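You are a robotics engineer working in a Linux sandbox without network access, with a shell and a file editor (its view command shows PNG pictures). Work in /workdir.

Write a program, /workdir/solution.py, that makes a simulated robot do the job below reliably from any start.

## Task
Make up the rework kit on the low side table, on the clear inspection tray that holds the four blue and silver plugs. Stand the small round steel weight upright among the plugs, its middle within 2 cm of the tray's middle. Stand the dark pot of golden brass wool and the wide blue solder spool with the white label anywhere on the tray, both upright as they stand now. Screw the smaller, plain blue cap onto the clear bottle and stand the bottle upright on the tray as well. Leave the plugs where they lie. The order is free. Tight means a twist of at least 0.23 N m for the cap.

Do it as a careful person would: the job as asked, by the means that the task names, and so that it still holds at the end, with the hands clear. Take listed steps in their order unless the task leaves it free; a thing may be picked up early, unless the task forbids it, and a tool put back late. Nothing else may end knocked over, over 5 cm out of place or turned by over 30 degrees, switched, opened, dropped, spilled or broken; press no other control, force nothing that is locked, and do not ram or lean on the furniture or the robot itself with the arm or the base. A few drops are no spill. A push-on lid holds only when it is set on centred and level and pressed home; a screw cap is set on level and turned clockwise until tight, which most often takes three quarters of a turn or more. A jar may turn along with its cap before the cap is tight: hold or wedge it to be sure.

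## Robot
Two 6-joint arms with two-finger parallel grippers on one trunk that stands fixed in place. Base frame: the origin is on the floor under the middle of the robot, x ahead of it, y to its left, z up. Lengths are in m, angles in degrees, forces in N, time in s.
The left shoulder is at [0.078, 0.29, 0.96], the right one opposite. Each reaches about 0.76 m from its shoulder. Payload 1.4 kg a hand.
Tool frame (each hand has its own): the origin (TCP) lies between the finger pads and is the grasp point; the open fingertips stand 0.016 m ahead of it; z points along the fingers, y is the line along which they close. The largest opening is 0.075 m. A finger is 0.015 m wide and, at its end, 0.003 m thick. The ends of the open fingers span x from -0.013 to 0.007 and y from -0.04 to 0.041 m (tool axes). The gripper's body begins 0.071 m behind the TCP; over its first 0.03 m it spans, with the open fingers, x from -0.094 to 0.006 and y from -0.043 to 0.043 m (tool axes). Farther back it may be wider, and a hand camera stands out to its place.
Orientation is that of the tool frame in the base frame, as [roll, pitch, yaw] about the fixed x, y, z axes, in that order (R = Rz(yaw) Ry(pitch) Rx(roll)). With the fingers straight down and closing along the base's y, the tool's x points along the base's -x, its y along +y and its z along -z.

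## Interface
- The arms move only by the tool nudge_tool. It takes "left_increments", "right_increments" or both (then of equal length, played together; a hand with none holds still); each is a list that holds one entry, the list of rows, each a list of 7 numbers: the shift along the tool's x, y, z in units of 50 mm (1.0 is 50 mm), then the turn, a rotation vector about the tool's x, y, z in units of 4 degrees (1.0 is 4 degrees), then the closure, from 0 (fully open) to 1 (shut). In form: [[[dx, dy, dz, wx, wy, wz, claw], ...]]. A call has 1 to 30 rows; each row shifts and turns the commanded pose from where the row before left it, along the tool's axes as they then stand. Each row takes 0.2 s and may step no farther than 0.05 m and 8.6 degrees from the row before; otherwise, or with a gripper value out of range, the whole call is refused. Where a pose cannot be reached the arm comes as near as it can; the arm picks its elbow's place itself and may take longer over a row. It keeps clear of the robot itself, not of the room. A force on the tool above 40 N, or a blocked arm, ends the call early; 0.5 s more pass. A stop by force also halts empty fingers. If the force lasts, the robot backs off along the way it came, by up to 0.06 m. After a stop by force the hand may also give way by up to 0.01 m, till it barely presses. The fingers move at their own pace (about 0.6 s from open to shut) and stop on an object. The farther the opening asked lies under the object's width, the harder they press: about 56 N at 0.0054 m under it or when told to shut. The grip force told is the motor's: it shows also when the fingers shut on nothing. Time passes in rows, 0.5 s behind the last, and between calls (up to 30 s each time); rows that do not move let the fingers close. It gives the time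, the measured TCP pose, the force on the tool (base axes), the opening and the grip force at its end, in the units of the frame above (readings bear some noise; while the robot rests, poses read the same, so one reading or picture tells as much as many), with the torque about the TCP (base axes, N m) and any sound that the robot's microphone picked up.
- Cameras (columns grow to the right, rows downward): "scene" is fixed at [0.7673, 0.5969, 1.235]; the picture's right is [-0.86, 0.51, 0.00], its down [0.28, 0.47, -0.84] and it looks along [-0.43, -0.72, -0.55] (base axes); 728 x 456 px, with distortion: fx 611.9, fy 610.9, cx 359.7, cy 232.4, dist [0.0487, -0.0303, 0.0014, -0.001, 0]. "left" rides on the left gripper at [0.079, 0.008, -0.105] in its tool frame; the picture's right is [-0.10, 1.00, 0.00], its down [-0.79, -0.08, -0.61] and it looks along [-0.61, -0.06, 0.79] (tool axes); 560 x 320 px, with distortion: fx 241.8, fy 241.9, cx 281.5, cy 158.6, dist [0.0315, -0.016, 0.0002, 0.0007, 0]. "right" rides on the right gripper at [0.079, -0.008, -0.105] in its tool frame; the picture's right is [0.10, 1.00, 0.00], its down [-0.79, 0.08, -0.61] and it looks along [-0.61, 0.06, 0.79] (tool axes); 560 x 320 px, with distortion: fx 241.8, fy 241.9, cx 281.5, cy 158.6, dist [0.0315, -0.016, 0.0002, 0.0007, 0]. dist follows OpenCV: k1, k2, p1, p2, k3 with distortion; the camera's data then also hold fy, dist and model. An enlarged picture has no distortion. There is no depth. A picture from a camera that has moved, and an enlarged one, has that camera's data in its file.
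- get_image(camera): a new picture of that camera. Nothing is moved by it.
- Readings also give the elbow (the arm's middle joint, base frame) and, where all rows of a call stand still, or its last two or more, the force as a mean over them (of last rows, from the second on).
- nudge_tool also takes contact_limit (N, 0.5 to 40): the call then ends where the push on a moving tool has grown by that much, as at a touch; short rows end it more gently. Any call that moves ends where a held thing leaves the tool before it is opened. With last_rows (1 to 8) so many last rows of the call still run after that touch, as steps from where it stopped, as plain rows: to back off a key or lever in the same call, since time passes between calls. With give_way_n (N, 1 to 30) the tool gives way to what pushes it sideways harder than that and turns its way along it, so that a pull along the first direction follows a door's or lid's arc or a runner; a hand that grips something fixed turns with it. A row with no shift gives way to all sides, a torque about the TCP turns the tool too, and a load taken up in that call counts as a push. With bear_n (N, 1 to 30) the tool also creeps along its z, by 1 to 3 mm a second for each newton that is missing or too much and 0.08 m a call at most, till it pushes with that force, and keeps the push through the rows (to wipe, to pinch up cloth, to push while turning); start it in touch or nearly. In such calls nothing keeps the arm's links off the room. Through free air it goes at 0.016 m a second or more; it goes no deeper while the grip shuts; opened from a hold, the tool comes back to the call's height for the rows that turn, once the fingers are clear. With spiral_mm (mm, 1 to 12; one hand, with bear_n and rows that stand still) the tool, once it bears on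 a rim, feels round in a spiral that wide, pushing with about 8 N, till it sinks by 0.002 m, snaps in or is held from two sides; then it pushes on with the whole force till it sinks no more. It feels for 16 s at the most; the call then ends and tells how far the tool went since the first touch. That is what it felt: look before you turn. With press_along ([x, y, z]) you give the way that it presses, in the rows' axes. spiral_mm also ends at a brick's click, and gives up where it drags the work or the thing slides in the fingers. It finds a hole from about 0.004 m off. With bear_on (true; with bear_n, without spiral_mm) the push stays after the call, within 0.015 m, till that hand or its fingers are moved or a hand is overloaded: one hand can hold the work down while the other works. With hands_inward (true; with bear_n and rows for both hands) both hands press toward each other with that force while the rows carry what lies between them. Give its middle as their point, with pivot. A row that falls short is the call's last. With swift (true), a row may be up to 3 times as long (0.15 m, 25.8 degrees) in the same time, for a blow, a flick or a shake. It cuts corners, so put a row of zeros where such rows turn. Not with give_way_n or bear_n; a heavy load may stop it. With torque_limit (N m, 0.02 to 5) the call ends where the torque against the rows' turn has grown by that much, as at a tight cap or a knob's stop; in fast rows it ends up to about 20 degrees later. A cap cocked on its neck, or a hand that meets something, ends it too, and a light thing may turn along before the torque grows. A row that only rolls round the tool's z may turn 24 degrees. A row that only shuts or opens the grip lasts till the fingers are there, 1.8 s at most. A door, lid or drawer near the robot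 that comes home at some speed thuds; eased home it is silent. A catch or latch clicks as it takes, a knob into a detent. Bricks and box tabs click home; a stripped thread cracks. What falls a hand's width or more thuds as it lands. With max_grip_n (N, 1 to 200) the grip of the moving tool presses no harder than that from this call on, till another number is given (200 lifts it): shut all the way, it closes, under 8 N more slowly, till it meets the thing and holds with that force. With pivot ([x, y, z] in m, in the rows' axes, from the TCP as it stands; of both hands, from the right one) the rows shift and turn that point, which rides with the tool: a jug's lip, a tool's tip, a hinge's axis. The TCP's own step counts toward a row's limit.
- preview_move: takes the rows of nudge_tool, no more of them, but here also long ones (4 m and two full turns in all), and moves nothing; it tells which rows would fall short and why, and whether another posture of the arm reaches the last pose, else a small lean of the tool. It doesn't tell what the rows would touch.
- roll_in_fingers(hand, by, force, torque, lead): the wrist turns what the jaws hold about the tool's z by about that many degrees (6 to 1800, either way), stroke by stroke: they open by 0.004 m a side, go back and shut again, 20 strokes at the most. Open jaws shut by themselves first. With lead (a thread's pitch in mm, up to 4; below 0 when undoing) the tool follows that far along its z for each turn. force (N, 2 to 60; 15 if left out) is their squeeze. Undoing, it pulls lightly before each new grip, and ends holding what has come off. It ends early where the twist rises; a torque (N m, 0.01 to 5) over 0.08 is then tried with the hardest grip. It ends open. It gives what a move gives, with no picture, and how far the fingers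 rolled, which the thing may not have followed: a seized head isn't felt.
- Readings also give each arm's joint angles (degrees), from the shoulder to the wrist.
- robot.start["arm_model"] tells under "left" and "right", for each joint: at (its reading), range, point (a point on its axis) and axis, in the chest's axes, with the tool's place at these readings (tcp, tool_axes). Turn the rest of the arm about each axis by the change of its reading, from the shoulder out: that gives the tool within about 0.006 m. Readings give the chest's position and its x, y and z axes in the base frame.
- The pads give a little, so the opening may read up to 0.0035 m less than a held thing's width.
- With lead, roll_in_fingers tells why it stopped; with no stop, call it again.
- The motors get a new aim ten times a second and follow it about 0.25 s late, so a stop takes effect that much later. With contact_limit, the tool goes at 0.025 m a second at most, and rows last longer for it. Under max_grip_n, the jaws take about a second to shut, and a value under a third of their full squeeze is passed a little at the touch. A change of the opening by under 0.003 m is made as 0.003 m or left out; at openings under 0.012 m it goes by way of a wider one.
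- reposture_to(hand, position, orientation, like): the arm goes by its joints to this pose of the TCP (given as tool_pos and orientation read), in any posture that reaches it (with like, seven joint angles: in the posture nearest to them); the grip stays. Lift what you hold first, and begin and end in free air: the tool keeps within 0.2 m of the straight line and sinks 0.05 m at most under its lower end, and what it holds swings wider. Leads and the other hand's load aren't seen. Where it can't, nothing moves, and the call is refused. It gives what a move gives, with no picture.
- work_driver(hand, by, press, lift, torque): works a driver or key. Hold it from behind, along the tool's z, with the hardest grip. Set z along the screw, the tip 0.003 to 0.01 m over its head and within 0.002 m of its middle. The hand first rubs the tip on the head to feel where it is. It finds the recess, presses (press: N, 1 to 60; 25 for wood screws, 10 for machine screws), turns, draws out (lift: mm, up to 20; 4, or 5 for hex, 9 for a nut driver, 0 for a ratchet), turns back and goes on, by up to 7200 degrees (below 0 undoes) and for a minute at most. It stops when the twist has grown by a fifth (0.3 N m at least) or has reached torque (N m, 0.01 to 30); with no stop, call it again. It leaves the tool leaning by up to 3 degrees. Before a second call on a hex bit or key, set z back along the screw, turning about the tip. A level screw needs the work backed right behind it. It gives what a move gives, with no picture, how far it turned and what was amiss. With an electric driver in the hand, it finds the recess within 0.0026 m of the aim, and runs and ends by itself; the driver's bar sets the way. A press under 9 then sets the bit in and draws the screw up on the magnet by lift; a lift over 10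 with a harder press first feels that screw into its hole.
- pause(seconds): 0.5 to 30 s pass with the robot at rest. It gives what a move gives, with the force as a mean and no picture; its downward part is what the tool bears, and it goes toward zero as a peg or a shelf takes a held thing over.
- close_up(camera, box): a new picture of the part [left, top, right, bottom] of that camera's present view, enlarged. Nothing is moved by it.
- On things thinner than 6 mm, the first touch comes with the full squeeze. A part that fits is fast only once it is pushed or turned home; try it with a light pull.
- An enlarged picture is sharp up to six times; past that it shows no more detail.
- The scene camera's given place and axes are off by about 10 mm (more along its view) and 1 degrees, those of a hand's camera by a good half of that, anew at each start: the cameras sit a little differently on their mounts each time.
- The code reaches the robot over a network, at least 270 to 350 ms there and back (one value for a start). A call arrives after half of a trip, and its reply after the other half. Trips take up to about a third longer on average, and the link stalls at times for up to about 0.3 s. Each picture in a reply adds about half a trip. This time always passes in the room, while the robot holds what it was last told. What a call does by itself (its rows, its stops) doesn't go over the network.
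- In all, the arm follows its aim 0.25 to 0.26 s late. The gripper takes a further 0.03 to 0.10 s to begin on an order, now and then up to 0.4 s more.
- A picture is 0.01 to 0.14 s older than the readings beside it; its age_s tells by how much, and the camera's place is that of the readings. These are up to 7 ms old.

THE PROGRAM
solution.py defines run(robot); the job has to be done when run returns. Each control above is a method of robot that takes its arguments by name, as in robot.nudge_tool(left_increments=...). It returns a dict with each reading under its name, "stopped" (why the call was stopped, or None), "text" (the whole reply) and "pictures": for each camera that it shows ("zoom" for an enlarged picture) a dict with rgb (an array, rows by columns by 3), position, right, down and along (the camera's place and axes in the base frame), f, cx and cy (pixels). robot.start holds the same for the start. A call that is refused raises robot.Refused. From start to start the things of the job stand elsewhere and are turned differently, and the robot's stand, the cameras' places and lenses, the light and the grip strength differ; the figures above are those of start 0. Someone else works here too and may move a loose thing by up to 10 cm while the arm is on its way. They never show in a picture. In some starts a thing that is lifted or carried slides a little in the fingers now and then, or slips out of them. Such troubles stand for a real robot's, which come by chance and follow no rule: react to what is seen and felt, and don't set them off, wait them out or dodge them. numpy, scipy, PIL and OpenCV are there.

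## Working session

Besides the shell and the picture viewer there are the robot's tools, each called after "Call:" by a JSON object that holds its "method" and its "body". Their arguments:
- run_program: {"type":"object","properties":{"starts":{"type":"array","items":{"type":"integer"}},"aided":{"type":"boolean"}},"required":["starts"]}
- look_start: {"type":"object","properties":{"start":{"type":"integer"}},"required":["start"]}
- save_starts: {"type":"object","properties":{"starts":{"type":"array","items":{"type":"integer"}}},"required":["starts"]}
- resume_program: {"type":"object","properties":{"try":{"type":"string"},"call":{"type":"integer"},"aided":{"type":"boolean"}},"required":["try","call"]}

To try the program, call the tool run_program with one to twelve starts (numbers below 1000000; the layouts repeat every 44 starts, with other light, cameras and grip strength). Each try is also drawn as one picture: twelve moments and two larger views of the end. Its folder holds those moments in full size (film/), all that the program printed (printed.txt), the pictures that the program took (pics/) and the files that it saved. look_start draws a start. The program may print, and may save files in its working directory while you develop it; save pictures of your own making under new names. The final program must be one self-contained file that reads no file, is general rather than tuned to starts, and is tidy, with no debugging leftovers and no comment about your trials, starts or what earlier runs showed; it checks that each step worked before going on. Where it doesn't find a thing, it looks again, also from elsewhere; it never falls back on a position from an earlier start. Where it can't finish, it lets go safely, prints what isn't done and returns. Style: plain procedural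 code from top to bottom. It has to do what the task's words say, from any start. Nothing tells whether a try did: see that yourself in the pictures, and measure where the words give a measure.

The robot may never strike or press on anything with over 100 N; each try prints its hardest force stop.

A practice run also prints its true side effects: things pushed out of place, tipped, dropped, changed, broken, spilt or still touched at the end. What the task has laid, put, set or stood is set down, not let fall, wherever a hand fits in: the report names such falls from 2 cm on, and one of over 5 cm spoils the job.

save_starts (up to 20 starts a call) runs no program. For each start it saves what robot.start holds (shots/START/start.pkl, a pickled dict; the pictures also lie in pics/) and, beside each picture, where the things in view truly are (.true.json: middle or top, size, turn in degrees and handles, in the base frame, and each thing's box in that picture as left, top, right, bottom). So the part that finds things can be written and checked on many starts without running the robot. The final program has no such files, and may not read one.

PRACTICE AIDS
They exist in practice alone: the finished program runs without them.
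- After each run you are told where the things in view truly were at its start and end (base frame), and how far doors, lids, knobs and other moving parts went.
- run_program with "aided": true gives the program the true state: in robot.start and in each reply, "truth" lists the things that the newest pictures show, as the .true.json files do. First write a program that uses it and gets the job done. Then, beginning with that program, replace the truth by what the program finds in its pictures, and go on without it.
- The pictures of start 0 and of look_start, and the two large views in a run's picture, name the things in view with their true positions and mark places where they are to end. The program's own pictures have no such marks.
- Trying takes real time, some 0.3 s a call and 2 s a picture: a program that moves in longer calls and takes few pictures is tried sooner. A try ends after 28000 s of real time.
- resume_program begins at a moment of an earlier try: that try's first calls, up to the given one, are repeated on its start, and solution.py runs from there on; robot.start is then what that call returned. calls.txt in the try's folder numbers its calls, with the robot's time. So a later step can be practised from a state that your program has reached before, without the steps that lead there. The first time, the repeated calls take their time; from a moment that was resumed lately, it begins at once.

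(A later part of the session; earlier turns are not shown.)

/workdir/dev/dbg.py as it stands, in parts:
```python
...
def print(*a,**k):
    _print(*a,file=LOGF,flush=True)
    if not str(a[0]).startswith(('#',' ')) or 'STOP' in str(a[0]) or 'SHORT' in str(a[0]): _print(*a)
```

Call:
{"method": "run_program", "body": {"starts": [76,77,78,79,80,81,82,83,84,85], "aided": true}}

```text
start 76: the program ran to its end; ended at 882 s after 415 calls; force stops 0; side effects: none; picture: runs/053_start76/film.png
truly, at the start (base frame, m): test weight middle [0.445, -0.038, 0.682], turned -91.0 degrees; parts tray middle [0.66, -0.169, 0.668], turned 90.0 degrees; brass wool pot middle [0.467, -0.116, 0.678], turned 4.0 degrees; solder spool middle [0.494, -0.202, 0.68], turned -3.0 degrees; brine bottle middle [0.42, -0.297, 0.728], turned 9.0 degrees; cap middle [0.4, -0.169, 0.673], turned 90.0 degrees
truly, at the end (base frame, m): test weight middle [0.665, -0.167, 0.692], turned -65.0 degrees; parts tray middle [0.66, -0.169, 0.668], turned 90.0 degrees; brass wool pot middle [0.614, -0.264, 0.682], turned 10.0 degrees; solder spool middle [0.61, -0.069, 0.684], turned 34.0 degrees; brine bottle middle [0.706, -0.063, 0.732], turned 16.0 degrees; data plug middle [0.605, -0.209, 0.674], turned 180.0 degrees; data plug middle [0.605, -0.129, 0.674], turned 180.0 degrees
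truly, parts that move: inspection machine take-up spool turns from 0 (shut) to 360 (open) degrees: 0 at the start, 0 to 0 on the way, 0 at the end
#24 STOP stopped in row 5 (right hand): the held thing left the tool; the commanded pose is now the measured one
The weight has slipped out of the right hand.
#46 STOP stopped in row 7 (right hand): the held thing left the tool; the commanded pose is now the measured one
The pot has slipped out of the right hand.
DROPPED spool share 0.50 z 0.037 [0.503, -0.156, 0.68] 0
The cap binds at over 0.5 N m after 435 degrees.
DROPPED capped bottle share 0.20 z 0.027 [0.446, -0.189, 0.728] 0
The kit is made up.

start 77: the program ran to its end; ended at 799 s after 362 calls; force stops 0; side effects: none; picture: runs/053_start77/film.png
truly, at the start (base frame, m): test weight middle [0.43, 0.037, 0.682], turned 2.0 degrees; parts tray middle [0.663, -0.03, 0.668], turned 90.0 degrees; brass wool pot middle [0.499, 0.042, 0.678], turned 28.0 degrees; solder spool middle [0.503, -0.055, 0.68], turned 180.0 degrees; brine bottle middle [0.357, -0.159, 0.728], turned 32.0 degrees; cap middle [0.403, -0.03, 0.673], turned 90.0 degrees; data plug middle [0.608, -0.07, 0.674], turned 180.0 degrees; data plug middle [0.608, 0.01, 0.674], turned 180.0 degrees; inspection machine take-up spool middle [0.649, 0.08, 1.175], turned to 0.0 degrees (shut 0.0, open 360.0)
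truly, at the end (base frame, m): test weight middle [0.66, -0.03, 0.692], turned 54.0 degrees; parts tray middle [0.664, -0.03, 0.668], turned 90.0 degrees; brass wool pot middle [0.614, 0.067, 0.682], turned -44.0 degrees; solder spool middle [0.615, -0.13, 0.684], turned -176.0 degrees; brine bottle middle [0.713, 0.063, 0.732], turned 41.0 degrees
truly, parts that move: inspection machine take-up spool turns from 0 (shut) to 360 (open) degrees: 0 at the start, 0 to 0 on the way, 0 at the end
DROPPED weight share 0.53 z 0.057 [0.5, 0.017, 0.682] 0
The pot is seen in another place.
DROPPED pot share 0.71 z 0.040 [0.534, 0.082, 0.687] 21
The cap binds at over 0.5 N m after 436 degrees.
The kit is made up.

start 78: the program ran to its end; ended at 241 s after 69 calls; force stops 0; side effects: check weight tipped; check weight on the floor; check weight was dropped, not set down; picture: runs/053_start78/film.png
truly, at the start (base frame, m): test weight middle [0.486, 0.149, 0.682], turned 90.0 degrees; parts tray middle [0.66, -0.023, 0.668], turned 90.0 degrees; brass wool pot middle [0.417, 0.101, 0.678], turned 148.0 degrees; solder spool middle [0.49, -0.051, 0.68], turned -106.0 degrees; brine bottle middle [0.348, -0.126, 0.728], turned -100.0 degrees; cap middle [0.4, -0.023, 0.673], turned 90.0 degrees; inspection machine take-up spool middle [0.699, -0.07, 1.175], turned to 0.0 degrees (shut 0.0, open 360.0)
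truly, at the end (base frame, m): test weight middle [0.342, 0.229, 0.016], turned 70.0 degrees; parts tray middle [0.66, -0.023, 0.668], turned 90.0 degrees; brass wool pot middle [0.417, 0.101, 0.678], turned 148.0 degrees; solder spool middle [0.49, -0.051, 0.68], turned -106.0 degrees; brine bottle middle [0.348, -0.126, 0.728], turned -100.0 degrees; cap middle [0.4, -0.023, 0.673], turned 90.0 degrees
truly, parts that move: inspection machine take-up spool turns from 0 (shut) to 360 (open) degrees: 0 at the start, 0 to 0 on the way, 0 at the end
DROPPED weight share 0.18 z 0.030 [0.355, 0.243, 0.021] 81
The weight could not be found.
Not done: standing the weight among the plugs.
Not done: standing the pot on the tray.
Not done: standing the spool on the tray.
Not done: screwing the cap tight.
Not done: standing the bottle on the tray.

start 79: the program ran to its end; ended at 902 s after 448 calls; force stops 0; side effects: none; picture: runs/053_start79/film.png
truly, at the start (base frame, m): test weight middle [0.407, -0.118, 0.682], turned 14.0 degrees; parts tray middle [0.48, 0.161, 0.668], turned 180.0 degrees; brass wool pot middle [0.354, -0.024, 0.678], turned 128.0 degrees; solder spool middle [0.505, 0.001, 0.68], turned -90.0 degrees; brine bottle middle [0.601, -0.038, 0.728], turned -117.0 degrees; data plug middle [0.44, 0.106, 0.674], turned -90.0 degrees; data plug middle [0.44, 0.216, 0.674], turned -90.0 degrees; data plug middle [0.52, 0.106, 0.674], turned -90.0 degrees; data plug middle [0.52, 0.216, 0.674], turned -90.0 degrees; cap middle [0.48, -0.099, 0.673], turned 180.0 degrees
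truly, at the end (base frame, m): test weight middle [0.484, 0.161, 0.692], turned 115.0 degrees; parts tray middle [0.48, 0.161, 0.668], turned -180.0 degrees; brass wool pot middle [0.387, 0.106, 0.682], turned 151.0 degrees; solder spool middle [0.58, 0.112, 0.684], turned -77.0 degrees; brine bottle middle [0.386, 0.217, 0.732], turned -85.0 degrees; cap middle [0.386, 0.217, 0.792], turned 151.0 degrees; data plug middle [0.44, 0.216, 0.674], turned -90.0 degrees; data plug middle [0.52, 0.216, 0.674], turned -90.0 degrees; data plug middle [0.44, 0.106, 0.674], turned -90.0 degrees
DROPPED weight share 0.30 z 0.054 [0.397, -0.067, 0.682] 0
DROPPED pot share 0.78 z 0.038 [0.357, 0.128, 0.689] 14
DROPPED spool share 0.41 z 0.028 [0.514, 0.001, 0.68] 0
The cap binds at over 0.5 N m after 435 degrees.
#404 SHORT right row 1 (row 1: the arm can't take that pose from this posture; short by 0.0 m and 3.0 degrees)
The kit is made up.

start 80: the program ran to its end; ended at 987 s after 420 calls; force stops 0; side effects: none; picture: runs/053_start80/film.png
truly, at the start (base frame, m): test weight middle [0.487, 0.198, 0.682], turned -37.0 degrees; parts tray middle [0.66, 0.13, 0.668], turned 90.0 degrees; brass wool pot middle [0.376, 0.244, 0.678], turned 49.0 degrees; solder spool middle [0.5, 0.105, 0.68], turned -180.0 degrees; brine bottle middle [0.489, -0.006, 0.728], turned 11.0 degrees; cap middle [0.4, 0.13, 0.673], turned 90.0 degrees; data plug middle [0.605, 0.09, 0.674], turned -180.0 degrees; data plug middle [0.605, 0.17, 0.674], turned -180.0 degrees
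truly, at the end (base frame, m): test weight middle [0.668, 0.13, 0.692], turned -57.0 degrees; parts tray middle [0.66, 0.13, 0.668], turned 90.0 degrees; brass wool pot middle [0.608, 0.23, 0.682], turned 4.0 degrees; solder spool middle [0.617, 0.032, 0.684], turned -139.0 degrees; brine bottle middle [0.484, 0.066, 0.728], turned 30.0 degrees; cap middle [0.477, 0.065, 0.809], turned -22.0 degrees
truly, parts that move: inspection machine take-up spool turns from 0 (shut) to 360 (open) degrees: 0 at the start, 0 to 0 on the way, 0 at the end
DROPPED weight share 0.44 z 0.040 [0.535, 0.179, 0.682] 0
#73 STOP stopped in row 5 (left hand): the held thing left the tool; the commanded pose is now the measured one
The weight has slipped out of the left hand.
DROPPED spool share 0.73 z 0.050 [0.516, 0.098, 0.68] 0
DROPPED cap share 0.94 z 0.177 [0.331, 0.172, 0.673] 180
#335 SHORT left  row 3 (row 3: joint 4 at its end (1 is at the shoulder); short by 0.004 m and 1.0 degrees)
The bottle is seen in another place.
#347 SHORT left  row 1 (row 1: joint 4 at its end (1 is at the shoulder); short by 0.006 m and 2.0 degrees)
#349 SHORT left  row 1 (row 1: the arm can't take that pose from this posture; short by 0.008 m and 1.0 degrees)
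#353 SHORT left  row 1 (row 1: joint 4 at its end (1 is at the shoulder); short by 0.008 m and 5.0 degrees)
#354 SHORT left  row 1 (row 1: joint 4 at its end (1 is at the shoulder); short by 0.007 m and 4.0 degrees)
#355 SHORT left  row 1 (row 1: joint 4 at its end (1 is at the shoulder); short by 0.008 m and 4.0 degrees)
#356 SHORT left  row 1 (row 1: joint 4 at its end (1 is at the shoulder); short by 0.006 m and 4.0 degrees)
The cap is not seen where it was.
The bottle is seen in another place.
Not done: screwing the cap tight.
Not done: standing the bottle on the tray.

start 81: the program ran to its end; ended at 277 s after 74 calls; force stops 0; side effects: check weight tipped; test weight was let fall 4 cm into its place; picture: runs/053_start81/film.png
truly, at the start (base frame, m): test weight middle [0.529, 0.052, 0.682], turned 56.0 degrees; parts tray middle [0.674, -0.015, 0.668], turned 91.0 degrees; brass wool pot middle [0.466, 0.172, 0.678], turned 178.0 degrees; solder spool middle [0.448, -0.044, 0.68], turned -176.0 degrees; brine bottle middle [0.349, -0.099, 0.728], turned 136.0 degrees; cap middle [0.359, 0.02, 0.673], turned 90.0 degrees
truly, at the end (base frame, m): test weight middle [0.585, 0.003, 0.68], turned -23.0 degrees; parts tray middle [0.673, -0.025, 0.668], turned 94.0 degrees; brass wool pot middle [0.466, 0.172, 0.678], turned 178.0 degrees; solder spool middle [0.448, -0.044, 0.68], turned -176.0 degrees; brine bottle middle [0.349, -0.099, 0.728], turned 136.0 degrees; cap middle [0.359, 0.02, 0.673], turned 90.0 degrees
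DROPPED weight share 0.74 z 0.055 [0.585, 0.003, 0.68] 90
The weight could not be found.
Not done: standing the weight among the plugs.
Not done: standing the pot on the tray.
Not done: standing the spool on the tray.
Not done: screwing the cap tight.
Not done: standing the bottle on the tray.

start 82: the program ran to its end; ended at 750 s after 366 calls; force stops 0; side effects: none; picture: runs/053_start82/film.png
truly, at the start (base frame, m): test weight middle [0.426, 0.088, 0.682], turned 20.0 degrees; parts tray middle [0.66, -0.075, 0.668], turned 90.0 degrees; brass wool pot middle [0.499, 0.03, 0.678], turned 122.0 degrees; solder spool middle [0.481, -0.083, 0.68], turned 82.0 degrees; brine bottle middle [0.484, -0.207, 0.728], turned 132.0 degrees; cap middle [0.4, -0.075, 0.673], turned 90.0 degrees; data plug middle [0.605, -0.035, 0.674], turned 180.0 degrees; inspection machine take-up spool middle [0.699, 0.13, 1.175], turned to 0.0 degrees (shut 0.0, open 360.0)
truly, at the end (base frame, m): test weight middle [0.665, -0.074, 0.692], turned 66.0 degrees; parts tray middle [0.66, -0.075, 0.668], turned 90.0 degrees; brass wool pot middle [0.611, 0.022, 0.682], turned 87.0 degrees; solder spool middle [0.714, 0.025, 0.684], turned 85.0 degrees; brine bottle middle [0.611, -0.176, 0.732], turned 133.0 degrees; cap middle [0.611, -0.176, 0.792], turned -9.0 degrees
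truly, parts that move: inspection machine take-up spool turns from 0 (shut) to 360 (open) degrees: 0 at the start, 0 to 0 on the way, 0 at the end
DROPPED weight share 0.73 z 0.062 [0.523, -0.026, 0.676] 90
DROPPED pot share 0.87 z 0.043 [0.582, 0.036, 0.689] 14
The cap binds at over 0.5 N m after 436 degrees.
The kit is made up.

start 83: the program ran to its end; ended at 1295 s after 627 calls; force stops 0; side effects: brine bottle tipped; brine bottle was dropped, not set down; solder spool was let fall 5 cm into its place; picture: runs/053_start83/film.png
truly, at the start (base frame, m): test weight middle [0.472, 0.131, 0.682], turned -155.0 degrees; parts tray middle [0.687, -0.03, 0.668], turned 90.0 degrees; brass wool pot middle [0.525, 0.041, 0.678], turned -1.0 degrees; solder spool middle [0.528, -0.093, 0.68], turned 88.0 degrees; brine bottle middle [0.51, -0.179, 0.728], turned 174.0 degrees; cap middle [0.427, -0.03, 0.673], turned 90.0 degrees; data plug middle [0.632, -0.07, 0.674], turned 180.0 degrees
truly, at the end (base frame, m): test weight middle [0.692, -0.03, 0.692], turned -70.0 degrees; parts tray middle [0.687, -0.03, 0.668], turned 90.0 degrees; brass wool pot middle [0.639, 0.068, 0.682], turned -25.0 degrees; solder spool middle [0.642, -0.126, 0.684], turned 122.0 degrees; brine bottle middle [0.505, 0.925, 0.035], turned -176.0 degrees
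truly, parts that move: inspection machine take-up spool turns from 0 (shut) to 360 (open) degrees: 0 at the start, 0 to 0 on the way, 0 at the end
DROPPED weight share 0.60 z 0.092 [0.542, 0.146, 0.676] 90
DROPPED pot share 0.10 z 0.034 [0.52, 0.043, 0.678] 0
DROPPED spool share 0.98 z 0.067 [0.611, -0.121, 0.691] 12
DROPPED cap share 0.46 z 0.076 [0.367, 0.042, 0.673] 0
The cap binds at over 0.5 N m after 436 degrees.
DROPPED capped bottle share 0.30 z 0.017 [0.505, 0.811, 0.103] 103
The capped bottle could not be found.
Not done: standing the bottle on the tray.

start 84: the program ran to its end; ended at 802 s after 408 calls; force stops 0; side effects: none; picture: runs/053_start84/film.png
truly, at the start (base frame, m): test weight middle [0.406, 0.187, 0.682], turned 86.0 degrees; parts tray middle [0.61, 0.03, 0.668], turned 90.0 degrees; brass wool pot middle [0.451, 0.083, 0.678], turned 94.0 degrees; solder spool middle [0.45, 0.005, 0.68], turned -180.0 degrees; brine bottle middle [0.4, -0.081, 0.728], turned 2.0 degrees; cap middle [0.35, 0.03, 0.673], turned 90.0 degrees; inspection machine take-up spool middle [0.649, 0.08, 1.175], turned to 0.0 degrees (shut 0.0, open 360.0); data plug middle [0.555, 0.07, 0.674], turned -180.0 degrees; data plug middle [0.555, -0.01, 0.674], turned -180.0 degrees
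truly, at the end (base frame, m): test weight middle [0.612, 0.029, 0.692], turned 62.0 degrees; parts tray middle [0.611, 0.03, 0.668], turned 90.0 degrees; brass wool pot middle [0.558, 0.13, 0.682], turned 142.0 degrees; solder spool middle [0.562, -0.071, 0.684], turned -132.0 degrees; brine bottle middle [0.663, 0.129, 0.732], turned 33.0 degrees; data plug middle [0.554, -0.009, 0.674], turned -179.0 degrees
truly, parts that move: inspection machine take-up spool turns from 0 (shut) to 360 (open) degrees: 0 at the start, 0 to 0 on the way, 0 at the end
DROPPED pot share 0.48 z 0.036 [0.488, 0.136, 0.689] 26
DROPPED spool share 0.60 z 0.052 [0.478, -0.045, 0.689] 17
The cap binds at over 0.5 N m after 439 degrees.
The kit is made up.

start 85: the program ran to its end; ended at 1608 s after 766 calls; force stops 0; side effects: none; picture: runs/053_start85/film.png
truly, at the start (base frame, m): test weight middle [0.51, 0.056, 0.682], turned 57.0 degrees; parts tray middle [0.658, -0.08, 0.668], turned 90.0 degrees; brass wool pot middle [0.395, 0.015, 0.678], turned -7.0 degrees; solder spool middle [0.5, -0.052, 0.68], turned -8.0 degrees; brine bottle middle [0.433, -0.222, 0.728], turned -124.0 degrees; cap middle [0.398, -0.08, 0.673], turned 90.0 degrees; data plug middle [0.603, -0.12, 0.674], turned -180.0 degrees; data plug middle [0.603, -0.04, 0.674], turned -180.0 degrees; inspection machine take-up spool middle [0.599, 0.03, 1.175], turned to 0.0 degrees (shut 0.0, open 360.0); data plug middle [0.713, -0.12, 0.674], turned -180.0 degrees
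truly, at the end (base frame, m): test weight middle [0.66, -0.081, 0.692], turned 30.0 degrees; parts tray middle [0.659, -0.08, 0.668], turned 90.0 degrees; brass wool pot middle [0.597, -0.166, 0.682], turned -98.0 degrees; solder spool middle [0.612, 0.02, 0.684], turned -13.0 degrees; brine bottle middle [0.436, -0.101, 0.728], turned -166.0 degrees; cap middle [0.436, -0.101, 0.793], turned 60.0 degrees
truly, parts that move: inspection machine take-up spool turns from 0 (shut) to 360 (open) degrees: 0 at the start, 0 to 0 on the way, 0 at the end
The bottle is seen in another place.
#42 STOP stopped in row 1 (left hand): the held thing left the tool; the commanded pose is now the measured one
The pot has slipped out of the left hand.
#61 STOP stopped in row 4 (left hand): the held thing left the tool; the commanded pose is now the measured one
The pot has slipped out of the left hand.
DROPPED spool share 0.51 z 0.067 [0.529, 0.003, 0.689] 18
#123 STOP stopped in row 5 (right hand): the held thing left the tool; the commanded pose is now the measured one
The bottle has slipped out of the right hand.
#445 SHORT left  row 1 (row 1: the arm can't take that pose from this posture; short by 0.0 m and 3.0 degrees)
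The bottle is not seen where it was.
#518 STOP stopped in row 17 (left hand): the arm was blocked; the commanded pose is now the measured one
#519 STOP stopped in row 16 (left hand): the arm was blocked; the commanded pose is now the measured one
The bottle is seen in another place.
DROPPED weight share 0.69 z 0.023 [0.461, 0.059, 0.682] 0
#650 STOP stopped in row 9 (left hand): the held thing left the tool; the commanded pose is now the measured one
The spool has slipped out of the left hand.
#757 SHORT right row 1 (row 1: the arm can't take that pose from this posture; short by 0.0 m and 4.0 degrees)
Not done: screwing the cap tight.
Not done: standing the bottle on the tray.
```

```bash
cd /workdir && grep -v 'search tray\|turned \|search weight\|find_lost() -> True 0s' runs/053_start85/log.txt | cut -c1-190 | awk -F'[#-]' '$2+0>=112 || !/^#/' | grep -v 'travel.*True' | head -190
```

```text
The bottle is seen in another place.
The pot has slipped out of the left hand.
The pot has slipped out of the left hand.
DROPPED spool share 0.51 z 0.067 [0.529, 0.003, 0.689] 18
#113-116 review() -> True s:bcpstw l:bcpstw r:bt 2s cap[ 6 -3  0] spo[11 -4  2] pot[ 6 -4  0] wei[ 5 -4  0] bot[ 5 -2  0] tra[ 4 -2  0]
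#116-121 go_in(right bottle [  0.   0. 131.   5.  61.]) -> True 1s 
#123 STOP stopped in row 5 (right hand): the held thing left the tool; the commanded pose is now the measured one
The bottle has slipped out of the right hand.
#125-128 review() -> True s:cpstw l:cpstw r:cpstw 2s cap[ 6 -3  0] spo[11 -4  2] pot[ 6 -4  0] wei[ 5 -4  0] tra[ 4 -3  0]
#131 search bottle 3 views reach 0.36 -> 0.86 [ 489.9 -167.6  660. ] lean 0 8s
#128-131 find_lost() -> True 9s 
#131-131 plan_carry(bottle) -> left [ 491. -166.  791.  -36.   61.] None 0s 
#134-137 review() -> True s:bcpstw l:b r:bcpstw 2s cap[ 6 -3  0] spo[11 -4  2] pot[ 6 -4  0] wei[ 5 -4  0] bot[ 4 -2  0] tra[ 4 -3  0]
#131-137 come_over(left bottle [ 491. -166.  791.  -36.   61.]) -> [23.  0.] 2s 
#137-143 go_in(left bottle [  0.   0. 131. -36.  61.]) -> True 1s 
#131-145 take_up(left bottle [ 491. -166.  791.  -36.   61.]) -> True 3s 
#146-149 review() -> True s:bcpstw l:b r:bcpstw 2s cap[ 6 -3  0] spo[11 -4  2] pot[ 6 -4  0] wei[ 5 -4  0] bot[ 4 -2  3] tra[ 4 -3  0]
#158 touch 1.5 8.9 bottle est [-174.9  -23.1    1.6] true [-177.  -22.    1.] F [-1.6, 1.8, 0.7]
#145-160 set_down(left bottle) -> True 4s 
#131-160 do_step(cap) -> True 9s 
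#163-166 review() -> True s:bcpstw l:bcpstw r:bcpstw 2s cap[ 6 -3  0] spo[11 -4  2] pot[ 6 -4  0] wei[ 5 -4  0] bot[ 6 -2  0] tra[ 4 -3  0]
#166-166 plan_carry(bottle) -> left [ 487. -106.  790.  -44.   56.] None 0s 
#169-172 review() -> True s:bcpstw l:b r:bcpstw 2s cap[ 6 -3  0] spo[11 -4  2] pot[ 6 -4  0] wei[ 5 -4  0] bot[ 6 -2  0] tra[ 4 -3  0]
#166-172 come_over(left bottle [ 487. -106.  790.  -44.   56.]) -> [23.  0.] 2s 
#172-178 go_in(left bottle [  0.   0. 131. -44.  56.]) -> True 1s 
#166-180 take_up(left bottle [ 487. -106.  790.  -44.   56.]) -> True 3s 
#181-184 review() -> True s:bcpstw l:b r:bcpstw 2s cap[ 6 -3  0] spo[11 -4  2] pot[ 6 -4  0] wei[ 5 -4  0] bot[ 6 -2  3] tra[ 4 -3  0]
#195 touch 1.0 8.5 bottle est [-178.   -23.8    1.1] true [-179.  -23.   -0.] F [-2.0, 1.6, 1.3]
#180-197 set_down(left bottle) -> True 5s 
#166-197 do_step(cap) -> True 10s 
#200-203 review() -> True s:bcpstw l:bcpstw r:bcpstw 2s cap[ 6 -3  0] spo[11 -4  2] pot[ 6 -4  0] wei[ 5 -4  0] bot[ 5 -2  0] tra[ 4 -3  0]
#203-203 plan_carry(bottle) -> left [ 484. -107.  790.  -44.   56.] None 0s 
#206-209 review() -> True s:bcpstw l:b r:bcpstw 2s cap[ 6 -3  0] spo[11 -4  2] pot[ 6 -4  0] wei[ 5 -4  0] bot[ 5 -2  0] tra[ 4 -3  0]
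#203-209 come_over(left bottle [ 484. -107.  790.  -44.   56.]) -> [23.  0.] 2s 
#209-215 go_in(left bottle [  0.   0. 131. -44.  56.]) -> True 1s 
#203-217 take_up(left bottle [ 484. -107.  790.  -44.   56.]) -> True 3s 
#218-221 review() -> True s:bcpstw l:b r:bcpstw 2s cap[ 6 -3  0] spo[11 -4  2] pot[ 6 -4  0] wei[ 5 -4  0] bot[ 5 -2  3] tra[ 4 -3  0]
#230 touch 2.3 8.2 bottle est [-178.2  -23.2    2.5] true [-178.  -21.   -0.] F [-3.1, 2.3, 1.5]
#217-232 set_down(left bottle) -> True 5s 
#203-232 do_step(cap) -> True 10s 
#235-238 review() -> True s:bcpstw l:bcpstw r:bcpstw 2s cap[ 5 -3  0] spo[11 -4  2] pot[ 6 -4  0] wei[ 5 -4  0] bot[ 5 -3  0] tra[ 4 -3  0]
#238-238 plan_carry(bottle) -> left [ 485. -104.  790.  -44.   56.] None 0s 
#241-244 review() -> True s:bcpstw l:bt r:bcpstw 2s cap[ 5 -3  0] spo[11 -4  2] pot[ 6 -4  0] wei[ 5 -4  0] bot[ 5 -3  0] tra[ 4 -3  0]
#238-244 come_over(left bottle [ 485. -104.  790.  -44.   56.]) -> [23.  0.] 2s 
#244-249 go_in(left bottle [  0.   0. 131. -44.  56.]) -> True 1s 
#238-251 take_up(left bottle [ 485. -104.  790.  -44.   56.]) -> True 3s 
#252-255 review() -> True s:bcpstw l:b r:bcpstw 2s cap[ 5 -3  0] spo[11 -4  2] pot[ 6 -4  0] wei[ 5 -4  0] bot[ 5 -2  3] tra[ 4 -3  0]
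#266 touch 1.1 8.3 bottle est [-175.6  -21.6    1.2] true [-178.  -22.   -0.] F [-5.0, 4.1, 2.5]
#251-268 set_down(left bottle) -> True 5s 
#238-268 do_step(cap) -> True 10s 
#271-274 review() -> True s:bcpstw l:bcpstw r:bcpstw 2s cap[ 6 -3  0] spo[11 -4  2] pot[ 6 -4  0] wei[ 5 -4  0] bot[ 6 -2  0] tra[ 4 -3  0]
#274-274 plan_carry(bottle) -> left [ 485. -106.  790.  -44.   56.] None 0s 
#277-280 review() -> True s:bcpstw l:b r:bcpstw 2s cap[ 6 -3  0] spo[11 -4  2] pot[ 6 -4  0] wei[ 5 -4  0] bot[ 6 -2  0] tra[ 4 -3  0]
#274-280 come_over(left bottle [ 485. -106.  790.  -44.   56.]) -> [23.  0.] 2s 
#280-285 go_in(left bottle [  0.   0. 131. -44.  56.]) -> True 1s 
#274-287 take_up(left bottle [ 485. -106.  790.  -44.   56.]) -> True 3s 
#288-291 review() -> True s:bcpstw l:b r:bcpstw 2s cap[ 6 -3  0] spo[11 -4  2] pot[ 6 -4  0] wei[ 5 -4  0] bot[ 5 -2  3] tra[ 4 -3  0]
#300 touch 2.4 8.7 bottle est [-175.9  -22.1    2.6] true [-179.  -22.    1.] F [0.1, -1.9, 1.1]
#287-302 set_down(left bottle) -> True 5s 
#274-302 do_step(cap) -> True 10s 
#305-308 review() -> True s:bcpstw l:bcpstw r:bcpstw 2s cap[ 6 -3  0] spo[11 -4  2] pot[ 6 -4  0] wei[ 5 -4  0] bot[ 6 -2  0] tra[ 4 -3  0]
#308-308 plan_carry(bottle) -> left [ 485. -107.  790.  -44.   56.] None 0s 
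#311-314 review() -> True s:bcpstw l:b r:bcpstw 2s cap[ 6 -3  0] spo[11 -4  2] pot[ 6 -4  0] wei[ 5 -4  0] bot[ 6 -2  0] tra[ 4 -3  0]
#308-314 come_over(left bottle [ 485. -107.  790.  -44.   56.]) -> [23.  0.] 2s 
#314-320 go_in(left bottle [  0.   0. 131. -44.  56.]) -> True 1s 
#308-322 take_up(left bottle [ 485. -107.  790.  -44.   56.]) -> True 3s 
#323-326 review() -> True s:bcpstw l:b r:bcpstw 3s cap[ 6 -3  0] spo[11 -4  2] pot[ 6 -4  1] wei[ 5 -4  0] bot[ 5 -2  4] tra[ 4 -3  0]
#335 touch 1.8 8.6 bottle est [-177.   -24.2    2. ] true [-178.  -23.   -0.] F [-7.0, 6.7, 3.5]
#322-337 set_down(left bottle) -> True 5s 
#308-337 do_step(cap) -> True 10s 
#340-343 review() -> True s:bcpstw l:bcpstw r:bcpstw 2s cap[ 6 -3  0] spo[11 -4  2] pot[ 6 -4  1] wei[ 5 -4  0] bot[ 5 -3  0] tra[ 4 -3  0]
#343-343 plan_carry(bottle) -> left [ 487. -107.  790.  -44.   56.] None 0s 
#346-349 review() -> True s:bcpstw l:b r:bcpstw 2s cap[ 6 -3  0] spo[11 -4  2] pot[ 6 -4  1] wei[ 5 -4  0] bot[ 5 -3  0] tra[ 4 -3  0]
#343-349 come_over(left bottle [ 487. -107.  790.  -44.   56.]) -> [23.  0.] 2s 
#349-358 go_in(left bottle [  0.   0. 131. -44.  56.]) -> True 1s 
#343-360 take_up(left bottle [ 487. -107.  790.  -44.   56.]) -> True 3s 
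#361-364 review() -> True s:bcpstw l:b r:bcpstw 2s cap[ 6 -3  0] spo[11 -4  2] pot[ 6 -4  1] wei[ 5 -4  0] bot[ 5 -2  3] tra[ 4 -3  0]
#373 touch 1.4 9.0 bottle est [-175.8  -22.3    1.6] true [-179.  -24.    1.] F [-2.9, 3.0, 1.6]
#360-375 set_down(left bottle) -> True 5s 
#343-375 do_step(cap) -> True 10s 
#378-381 review() -> True s:bcpstw l:bcpstw r:bcpstw 2s cap[ 6 -3  0] spo[11 -4  2] pot[ 6 -4  1] wei[ 5 -4  0] bot[ 5 -2  0] tra[ 4 -3  0]
#381-381 plan_carry(bottle) -> left [ 485. -108.  790.  -44.   56.] None 0s 
#384-387 review() -> True s:bcpstw l:b r:bcpstw 2s cap[ 6 -3  0] spo[11 -4  2] pot[ 6 -4  1] wei[ 5 -4  0] bot[ 5 -2  0] tra[ 4 -3  0]
#381-387 come_over(left bottle [ 485. -108.  790.  -44.   56.]) -> [23.  0.] 2s 
#387-393 go_in(left bottle [  0.   0. 131. -44.  56.]) -> True 1s 
#381-395 take_up(left bottle [ 485. -108.  790.  -44.   56.]) -> True 3s 
#396-399 review() -> True s:bcpstw l:b r:bcpstw 2s cap[ 6 -3  0] spo[11 -4  2] pot[ 6 -4  1] wei[ 5 -4  0] bot[ 5 -1  3] tra[ 3 -3  0]
#408 touch 1.7 8.9 bottle est [-176.2  -24.9    1.9] true [-179.  -24.    1.] F [-2.7, 3.0, 1.3]
#395-410 set_down(left bottle) -> True 4s 
#381-410 do_step(cap) -> True 9s 
#413-416 review() -> True s:bcpstw l:bcpstw r:bcpstw 2s cap[ 6 -3  0] spo[11 -4  2] pot[ 6 -4  1] wei[ 5 -4  0] bot[ 5 -3  0] tra[ 3 -3  0]
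#416-416 plan_carry(bottle) -> left [ 486. -108.  790.  -44.   56.] None 0s 
#419-422 review() -> True s:bcpstw l:b r:bcpstw 2s cap[ 6 -3  0] spo[11 -4  2] pot[ 6 -4  1] wei[ 5 -4  0] bot[ 5 -3  0] tra[ 3 -3  0]
#416-422 come_over(left bottle [ 486. -108.  790.  -44.   56.]) -> [23.  0.] 2s 
#422-429 go_in(left bottle [  0.   0. 131. -44.  56.]) -> True 1s 
#416-431 take_up(left bottle [ 486. -108.  790.  -44.   56.]) -> True 3s 
#432-435 review() -> True s:bcpstw l:b r:bcpstw 2s cap[ 6 -3  0] spo[11 -4  2] pot[ 6 -4  1] wei[ 5 -4  0] bot[ 4 -4  3] tra[ 3 -3  0]
#444 touch 2.0 6.9 bottle est [-177.7  -18.8    2.3] true [-181.  -20.    1.] F [-3.6, 3.2, 0.0]
#445 SHORT left  row 1 (row 1: the arm can't take that pose from this posture; short by 0.0 m and 3.0 degrees)
#431-446 set_down(left bottle) -> True 5s 
#416-446 do_step(cap) -> True 10s 
#449-452 review() -> True s:bcpstw l:bcpstw r:bcpstw 2s cap[ 6 -3  0] spo[11 -4  2] pot[ 6 -4  1] wei[ 5 -4  0] bot[ 5 -2  0] tra[ 3 -3  0]
#452-452 plan_carry(cap) -> right [403. -84. 681. -10.  40.] None 0s 
#454-457 review() -> True s:bcpstw l:bcpstw r:bcpstw 2s cap[ 6 -3  0] spo[11 -5  2] pot[ 6 -5  1] wei[ 5 -4  0] bot[ 5 -3  0] tra[ 3 -4  0]
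#452-457 come_over(right cap [403. -84. 681. -10.  40.]) -> [23.  0.] 2s 
#457-464 go_in(right cap [  0.   0.  21. -10.  40.]) -> True 0s 
#452-466 take_up(right cap [403. -84. 681. -10.  40.]) -> True 3s 
#467-470 review() -> True s:bpstw l:bcpstw r:bcst 2s cap[ 6 -3  0] spo[11 -5  2] pot[ 6 -4  1] wei[ 5 -4  0] bot[ 5 -3  0] tra[ 3 -4  0]
#482 touch -4.9 1.6 cap est [  7.1  -0.3 120.6] true [ -1.   0. 121.] F [-0.3, 0.2, 2.0]
#466-484 seat_cap(right) -> True 4s 
#452-484 do_step(cap) -> True 9s 
#486-489 review() -> True s:Bpstw l:Bpstw r:Bpstw 2s spo[11 -5  2] pot[ 6 -4  0] wei[ 5 -4  0] cap[ 5 -4  1] tra[ 3 -4  0]
#489-489 plan_carry(cap) -> left [ 491. -102.  801.  -43.   46.] None 0s 
#492-495 review() -> True s:bcpstw l:ct r:bcpstw 2s cap[ 5 -4  0] spo[11 -5  2] pot[ 6 -4  0] wei[ 5 -4  0] bot[ 5 -4  0] tra[ 3 -4  0]
#489-495 come_over(left cap [ 491. -102.  801.  -43.   46.]) -> [23.  0.] 2s 
#495-501 go_in(left cap [  0.   0.  21. -43.  46.]) -> True 1s 
#489-503 take_up(left cap [ 491. -102.  801.  -43.   46.]) -> True 3s 
#507 search bottle 3 views reach 0.12 -> 0.10 [ 487.9 -137.8  660. ] lean 0 0s
The bottle is not seen where it was.
#504-507 review() -> False s:pstw l:c r:pstw 2s cap[ 8 -4 -2] spo[11 -5  2] pot[ 6 -5  0] wei[ 5 -4 -1] tra[ 3 -4  0]
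#510 search bottle 3 views reach 0.36 -> 0.22 [ 298.9 -443.8  660. ] lean 0 2s
#512 search bottle 4 views reach 0.36 -> 0.22 [ 298.9 -443.8  660. ] lean 0 3s
#514 search bottle 5 views reach 0.36 -> 0.21 [ 298.9 -443.8  660. ] lean 0 3s
#516 search bottle 5 views reach 0.36 -> 1.22 [ 491.4 -134.2  668.9] lean 15 13s
#507-517 find_lost() -> True 26s 
#518 STOP stopped in row 17 (left hand): the arm was blocked; the commanded pose is now the measured one
#517-518 travel(left [419. -59. 720. -61.  47.]) -> False 1s 
#519 STOP stopped in row 16 (left hand): the arm was blocked; the commanded pose is now the measured one
#518-519 travel(left [419. -60. 721. -37.  45.]) -> False 1s 
#523 search spool 3 views reach 0.12 -> 0.31 [536.9  -2.1 670.7] lean 15 2s
#523 search bottle 3 views reach 0.12 -> 0.62 [ 455.7 -101.9  660. ] lean 0 2s
The bottle is seen in another place.
#520-523 review() -> False s:pstw l:c r:ptw 6s cap[ 6 -6  2] spo[11 -5  2] pot[ 5 -5  0] wei[ 5 -5 -1] bot[10 -3  3] tra[ 3 -4  0]
#503-523 set_down(left cap) -> False 39s 
#489-523 do_step(cap) -> False 45s 
#523-523 set_down(left cap) -> False 0s 
#526 touch -2.4 6.6 cap est [ -3.1  -3.2 116.7] true [ -2.   0. 120.] F [-3.0, 2.5, 15.0]
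#533 search bottle 3 views reach 0.12 -> -0.10 [ 430.4 -118.7  694.3] lean 90 1s
#530-533 review() -> True s:cpstw l:cpstw r:cptw 2s cap[ 5 -4  0] spo[11 -5  2] pot[ 6 -5  0] wei[ 5 -5 -1] bot[21 -1  5] tra[ 3 -4  0]
#533-533 plan_carry(weight) -> left [514.  51. 682. -71.  51.] [0.5 0.  0.7] 1s 
#538 search bottle 3 views reach 0.12 -> 0.17 [419.8 -53.6 694.3] lean 90 1s
#535-538 review() -> True s:cst l:pstw r:cptw 3s cap[ 5 -4  0] spo[11 -5  2] pot[ 6 -5  0] wei[ 5 -5 -1] bot[21 -1  5] tra[ 3 -4  0]
#533-538 come_over(left weight [514.  51. 682. -71.  51.]) -> [22.  0.] 3s 
#538-545 go_in(left weight [  0.   0.  23. -71.  51.]) -> True 0s 
#533-547 take_up(left weight [514.  51. 682. -71.  51.]) -> True 4s 
DROPPED weight share 0.69 z 0.023 [0.461, 0.059, 0.682] 0
#547-551 set_down(left weight) -> False 1s 
#533-551 do_step(weight) -> False 6s 
#556 search bottle 3 views reach 0.12 -> -0.10 [ 426.7 -120.4  694.3] lean 90 1s
#553-556 review() -> True s:cpst l:cpst r:cpt 2s cap[ 5 -4  0] spo[11 -5  2] pot[ 6 -5  0] bot[21 -1  5] tra[ 3 -4  0]
#556-564 find_lost() -> True 14s 
#564-564 plan_carry(weight) -> right [466.  53. 682.  41.  56.] None 0s 
#569 search bottle 3 views reach 0.12 -> 0.15 [ 420.9 -102.1  694.3] lean 90 1s
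#566-569 review() -> True s:cpstw l:pstw r:psw 4s cap[ 5 -4  0] spo[11 -5  2] pot[ 6 -5  0] wei[ 6 -5 -1] bot[21 -1  5] tra[ 3 -4  0]
#564-569 come_over(right weight [466.  53. 682.  41.  56.]) -> [22.  0.] 4s 
#569-575 go_in(right weight [ 0.  0. 23. 41. 56.]) -> True 0s 
#564-577 take_up(right weight [466.  53. 682.  41.  56.]) -> True 5s 
#581 search bottle 3 views reach 0.12 -> 0.22 [419.6 -88.4 694.3] lean 90 1s
#578-581 review() -> True s:cpst l:cpstw r:tw 3s cap[ 5 -4  0] spo[11 -5  2] pot[ 6 -5  0] wei[ 6 -4 -1] bot[21 -1  5] tra[ 3 -4  0]
#591 touch -0.5 6.6 weight est [ 3.1 -1.2 10.4] true [ 0.  0. 11.] F [-5.5, -2.9, 2.5]
#577-593 set_down(right weight tray) -> True 5s 
#564-593 do_step(weight) -> True 10s 
#599 search bottle 3 views reach 0.12 -> -0.01 [ 423.  -122.7  694.3] lean 90 1s
#596-599 review() -> True s:cpstw l:cpstw r:cptw 2s cap[ 5 -4  0] spo[11 -5  2] pot[ 6 -5  0] wei[ 3 -4  0] bot[21 -1  5] tra[ 3 -4  0]
#599-599 plan_carry(pot) -> right [402.  10. 682.  42.  56.] None 1s 
#604 search bottle 3 views reach 0.12 -> -0.02 [ 427.  -162.2  660. ] lean 0 1s
#601-604 review() -> True s:cpstw l:pstw r:ps 2s cap[ 5 -4  0] spo[11 -5  2] pot[ 6 -5  0] wei[ 3 -4  0] bot[21 -1  5] tra[ 3 -4  0]
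#599-604 come_over(right pot [402.  10. 682.  42.  56.]) -> [22.  0.] 3s 
#604-611 go_in(right pot [ 0.  0. 23. 42. 56.]) -> True 1s 
#599-613 take_up(right pot [402.  10. 682.  42.  56.]) -> True 4s 
#618 search bottle 3 views reach 0.12 -> 0.13 [ 520.1 -102.6  660. ] lean 0 1s
#615-618 review() -> True s:cpstw l:cpstw r:ptw 3s cap[ 5 -4  0] spo[11 -5  2] pot[ 4 -2  0] wei[ 3 -4  0] bot[21 -2  5] tra[ 3 -4  0]
#629 touch -1.3 8.1 pot est [-61.4 -84.6   4. ] true [-62.  -86.    4.5] F [-8.5, -5.4, 5.8]
#613-631 set_down(right pot tray) -> True 6s 
#599-631 do_step(pot) -> True 13s 
#636 search bottle 3 views reach 0.12 -> -0.01 [ 423.1 -123.1  694.3] lean 90 1s
#633-636 review() -> True s:cpstw l:cpstw r:cptw 3s cap[ 5 -4  0] spo[11 -5  2] pot[ 4 -3  0] wei[ 3 -4  0] bot[21 -2  5] tra[ 3 -4  0]
#636-636 plan_carry(spool) -> left [530.  -2. 701. -21.  56.] None 1s 
#641 search bottle 3 views reach 0.12 -> -0.01 [ 385.1 -162.5  660. ] lean 0 1s
#638-641 review() -> True s:cpstw l:pstw r:cptw 3s cap[ 5 -4  0] spo[11 -5  2] pot[ 4 -3  0] wei[ 3 -4  0] bot[21 -2  5] tra[ 3 -4  0]
#636-641 come_over(left spool [530.  -2. 701. -21.  56.]) -> [26.  0.] 3s 
#641-647 go_in(left spool [-10.   0.  30. -21.  56.]) -> True 1s 
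#636-649 take_up(left spool [530.  -2. 701. -21.  56.]) -> True 4s 
#650 STOP stopped in row 9 (left hand): the held thing left the tool; the commanded pose is now the measured one
The spool has slipped out of the left hand.
#649-650 travel(left [611.  13. 734. -60.  39.]) -> False 2s 
#649-650 set_down(left spool tray) -> False 2s 
#636-650 do_step(spool) -> False 7s 
#656 search bottle 3 views reach 0.12 -> -0.16 [ 475.2 -159.5  660. ] lean 0 1s
#653-656 review() -> True s:cptw l:cptw r:cptw 2s cap[ 5 -4  0] pot[ 4 -4  0] wei[ 3 -4  0] bot[21 -2  5] tra[ 3 -4  0]
```

View /workdir/runs/053_start85/film.png

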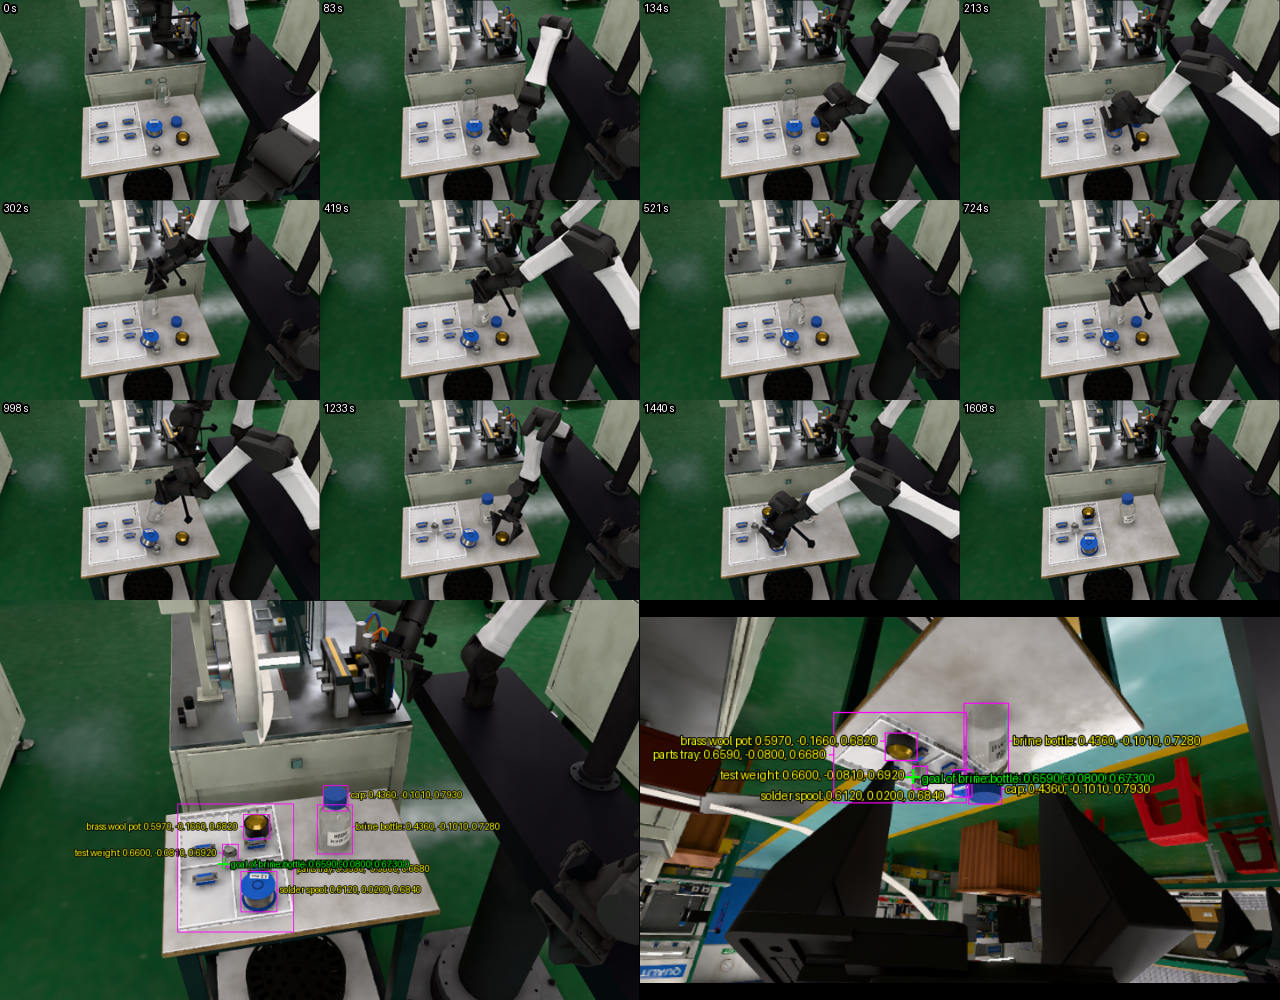

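```bash
cd /workdir && for s in 78 81; do echo == $s; grep -v 'search tray\|find_lost() -> True 0s' runs/053_start$s/log.txt | cut -c1-170 | sed -n '10,60p'; done; grep -l 'take_up([a-z]* cap \[.* \(79\|80\)[0-9]\. ' runs/0[3-5]*/log.txt; cd dev; export OMP_NUM_THREADS=1 OPENBLAS_NUM_THREADS=1; python - <<'E'
import cv2,numpy as np,glob
ims=[]
for s in (78,81):
    f=sorted(glob.glob('../runs/053_start%d/film/*'%s)); print(f)
    ims.append(np.hstack([cv2.resize(cv2.imread(f[i]),(640,400)) for i in (2,11)]))
cv2.imwrite('/tmp/a.png',np.vstack(ims))
E
```

```text
== 78
#0-9 survey() -> None 37s cap[-8 -4  0] spo[-9 -5  0] pot[-8 -6  1] wei[-7 -6  0] bot[-8 -3  0] tra[-10  -6   0]
#9-9 plan_carry(weight) -> left [478. 142. 682. -33.  51.] None 1s 
#10-11 travel(left [452. 159. 734. -33.  51.]) -> True 1s 
#11-14 review() -> True s:bcpstw l:cpstw r:bpstw 2s cap[-8 -4  0] spo[-9 -4  0] pot[-8 -5  1] wei[-7 -6  0] bot[-8 -2  0] tra[-10  -6  -1]
#9-14 come_over(left weight [478. 142. 682. -33.  51.]) -> [22.  0.] 2s 
#14-23 go_in(left weight [  0.   0.  23. -33.  51.]) -> True 0s 
#9-25 take_up(left weight [478. 142. 682. -33.  51.]) -> True 3s 
#27 ['heard: thud']
DROPPED weight share 0.18 z 0.030 [0.355, 0.243, 0.021] 81
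#25-29 set_down(left weight tray) -> False 2s 
#9-29 do_step(weight) -> False 5s 
#29-30 travel(left [224. 343. 910. -54.  28.]) -> True 1s 
#31-34 review() -> True s:bcpst l:cpst r:bpst 1s cap[-8 -4  0] spo[-9 -5  0] pot[-7 -6  1] bot[-8 -3  0] tra[-10  -6  -1]
#37 search weight 3 views reach 0.36 -> 0.08 [ 232.  -218.1  660. ] lean 0 7s
#37-38 travel(right [448.  67. 765.  43.  30.]) -> True 1s 
#41 search weight 3 views reach 0.36 -> 0.14 [451.  447.9 660. ] lean 0 7s
#41-42 travel(right [ 224. -344.  910.   50.   28.]) -> True 1s 
#42-43 travel(left [490. 134. 794. -21.   0.]) -> True 0s 
#46 search weight 3 views reach 0.36 -> 0.16 [ 232.  -224.1  660. ] lean 0 7s
#46-47 travel(left [224. 343. 910. -54.  28.]) -> True 1s 
#47-48 travel(right [475. -24. 784.  33.  15.]) -> True 1s 
#51 search weight 3 views reach 0.36 -> 0.12 [538.  420.9 660. ] lean 0 7s
#51-52 travel(right [ 224. -344.  910.   50.   28.]) -> True 1s 
#52-53 travel(left [576. 155. 784. -16.  15.]) -> True 1s 
#56 search weight 3 views reach 0.36 -> 0.16 [ 235.  -224.1  660. ] lean 0 6s
#56-57 travel(left [224. 343. 910. -54.  28.]) -> True 0s 
#57-59 travel(right [440. 178. 765.  51.  30.]) -> True 1s 
#62 search weight 3 views reach 0.36 -> 0.19 [277.  429.9 660. ] lean 0 7s
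#62-64 travel(right [ 224. -344.  910.   50.   28.]) -> True 1s 
#64-65 travel(left [374. 116. 794. -31.   0.]) -> True 0s 
#68 search weight 3 views reach 0.36 -> 0.17 [508.  369.9 660. ] lean 0 6s
#68-69 travel(left [224. 343. 910. -54.  28.]) -> True 1s 
#34-69 find_lost() -> False 58s 
The weight could not be found.
Not done: standing the weight among the plugs.
Not done: standing the pot on the tray.
Not done: standing the spool on the tray.
Not done: screwing the cap tight.
Not done: standing the bottle on the tray.
== 81
#0-10 survey() -> None 36s cap[0 1 0] spo[0 4 0] pot[-2  2  1] wei[-1  4  0] bot[1 3 0] tra[-2  6  0]
#10-10 plan_carry(weight) -> left [527.  55. 682. -28.  56.] None 0s 
#11-12 travel(left [498.  70. 734. -28.  56.]) -> True 1s 
#15 search pot 3 views reach 0.12 -> 0.57 [462.8 174.1 660. ] lean 0 0s
#15 search weight 3 views reach 0.12 -> 0.64 [526.5  55.9 660. ] lean 0 0s
#12-15 review() -> True s:cptw l:stw r:bcstw 2s cap[-1  1  0] spo[-1  4  0] pot[-3  2  1] wei[-2  4  0] bot[1 3 0] tra[-3  6 -1]
#10-15 come_over(left weight [527.  55. 682. -28.  56.]) -> [22.  0.] 3s 
#15-22 go_in(left weight [  0.   0.  23. -28.  56.]) -> True 1s 
#10-24 take_up(left weight [527.  55. 682. -28.  56.]) -> True 3s 
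DROPPED weight share 0.74 z 0.055 [0.585, 0.003, 0.68] 90
#24-28 set_down(left weight tray) -> False 2s 
#10-28 do_step(weight) -> False 5s 
#28-30 travel(left [224. 343. 910. -47.  28.]) -> True 1s 
#31-34 review() -> True s:bcpst l:cpst r:bcs 1s cap[0 1 0] spo[0 3 0] pot[-2  2  1] bot[1 3 0] tra[-1 15  0]
#37 search weight 3 views reach 0.36 -> 0.14 [372.7 364.8 660. ] lean 0 7s
#37-39 travel(right [566. -36. 765.  27.  30.]) -> True 1s 
#42 search weight 3 views reach 0.36 -> 0.13 [372.7 361.8 660. ] lean 0 7s
#42-44 travel(right [ 224. -344.  910.   53.   28.]) -> True 1s 
#44-45 travel(left [566.  43. 765. -27.  30.]) -> True 1s 
#48 search weight 3 views reach 0.36 -> 0.23 [363.7 331.8 660. ] lean 0 6s
#48-49 travel(left [224. 343. 910. -47.  28.]) -> True 0s 
#49-51 travel(right [ 567. -123.  765.    5.   30.]) -> True 1s 
#54 search weight 3 views reach 0.36 -> 0.15 [372.7 364.8 660. ] lean 0 7s
#54-56 travel(right [ 224. -344.  910.   53.   28.]) -> True 0s 
#56-58 travel(left [616.  77. 759. -22.  45.]) -> True 1s 
#61 search weight 3 views reach 0.36 -> 0.22 [363.7 331.8 660. ] lean 0 7s
#61-62 travel(left [224. 343. 910. -47.  28.]) -> True 0s 
#62-64 travel(right [524.  48. 796.  36.  30.]) -> True 1s 
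#67 search weight 3 views reach 0.36 -> 0.17 [372.7 364.8 660. ] lean 0 7s
#67-69 travel(right [ 224. -344.  910.   53.   28.]) -> True 1s 
#69-70 travel(left [478.  15. 784. -35.  15.]) -> True 1s 
#73 search weight 3 views reach 0.36 -> 0.23 [363.7 331.8 660. ] lean 0 6s
#73-74 travel(left [224. 343. 910. -47.  28.]) -> True 1s 
#34-74 find_lost() -> False 59s 
The weight could not be found.
Not done: standing the weight among the plugs.
Not done: standing the pot on the tray.
Not done: standing the spool on the tray.
Not done: screwing the cap tight.
Not done: standing the bottle on the tray.
runs/053_start85/log.txt
['../runs/053_start78/film/00_0s.png', '../runs/053_start78/film/01_21s.png', '../runs/053_start78/film/02_55s.png', '../runs/053_start78/film/03_67s.png', '../runs/053_start78/film/04_78s.png', '../runs/053_start78/film/05_91s.png', '../runs/053_start78/film/06_112s.png', '../runs/053_start78/film/07_136s.png', '../runs/053_start78/film/08_158s.png', '../runs/053_start78/film/09_194s.png', '../runs/053_start78/film/10_219s.png', '../runs/053_start78/film/11_241s.png']
['../runs/053_start81/film/00_0s.png', '../runs/053_start81/film/01_23s.png', '../runs/053_start81/film/02_57s.png', '../runs/053_start81/film/03_69s.png', '../runs/053_start81/film/04_83s.png', '../runs/053_start81/film/05_101s.png', '../runs/053_start81/film/06_138s.png', '../runs/053_start81/film/07_166s.png', '../runs/053_start81/film/08_194s.png', '../runs/053_start81/film/09_224s.png', '../runs/053_start81/film/10_251s.png', '../runs/053_start81/film/11_277s.png']
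```

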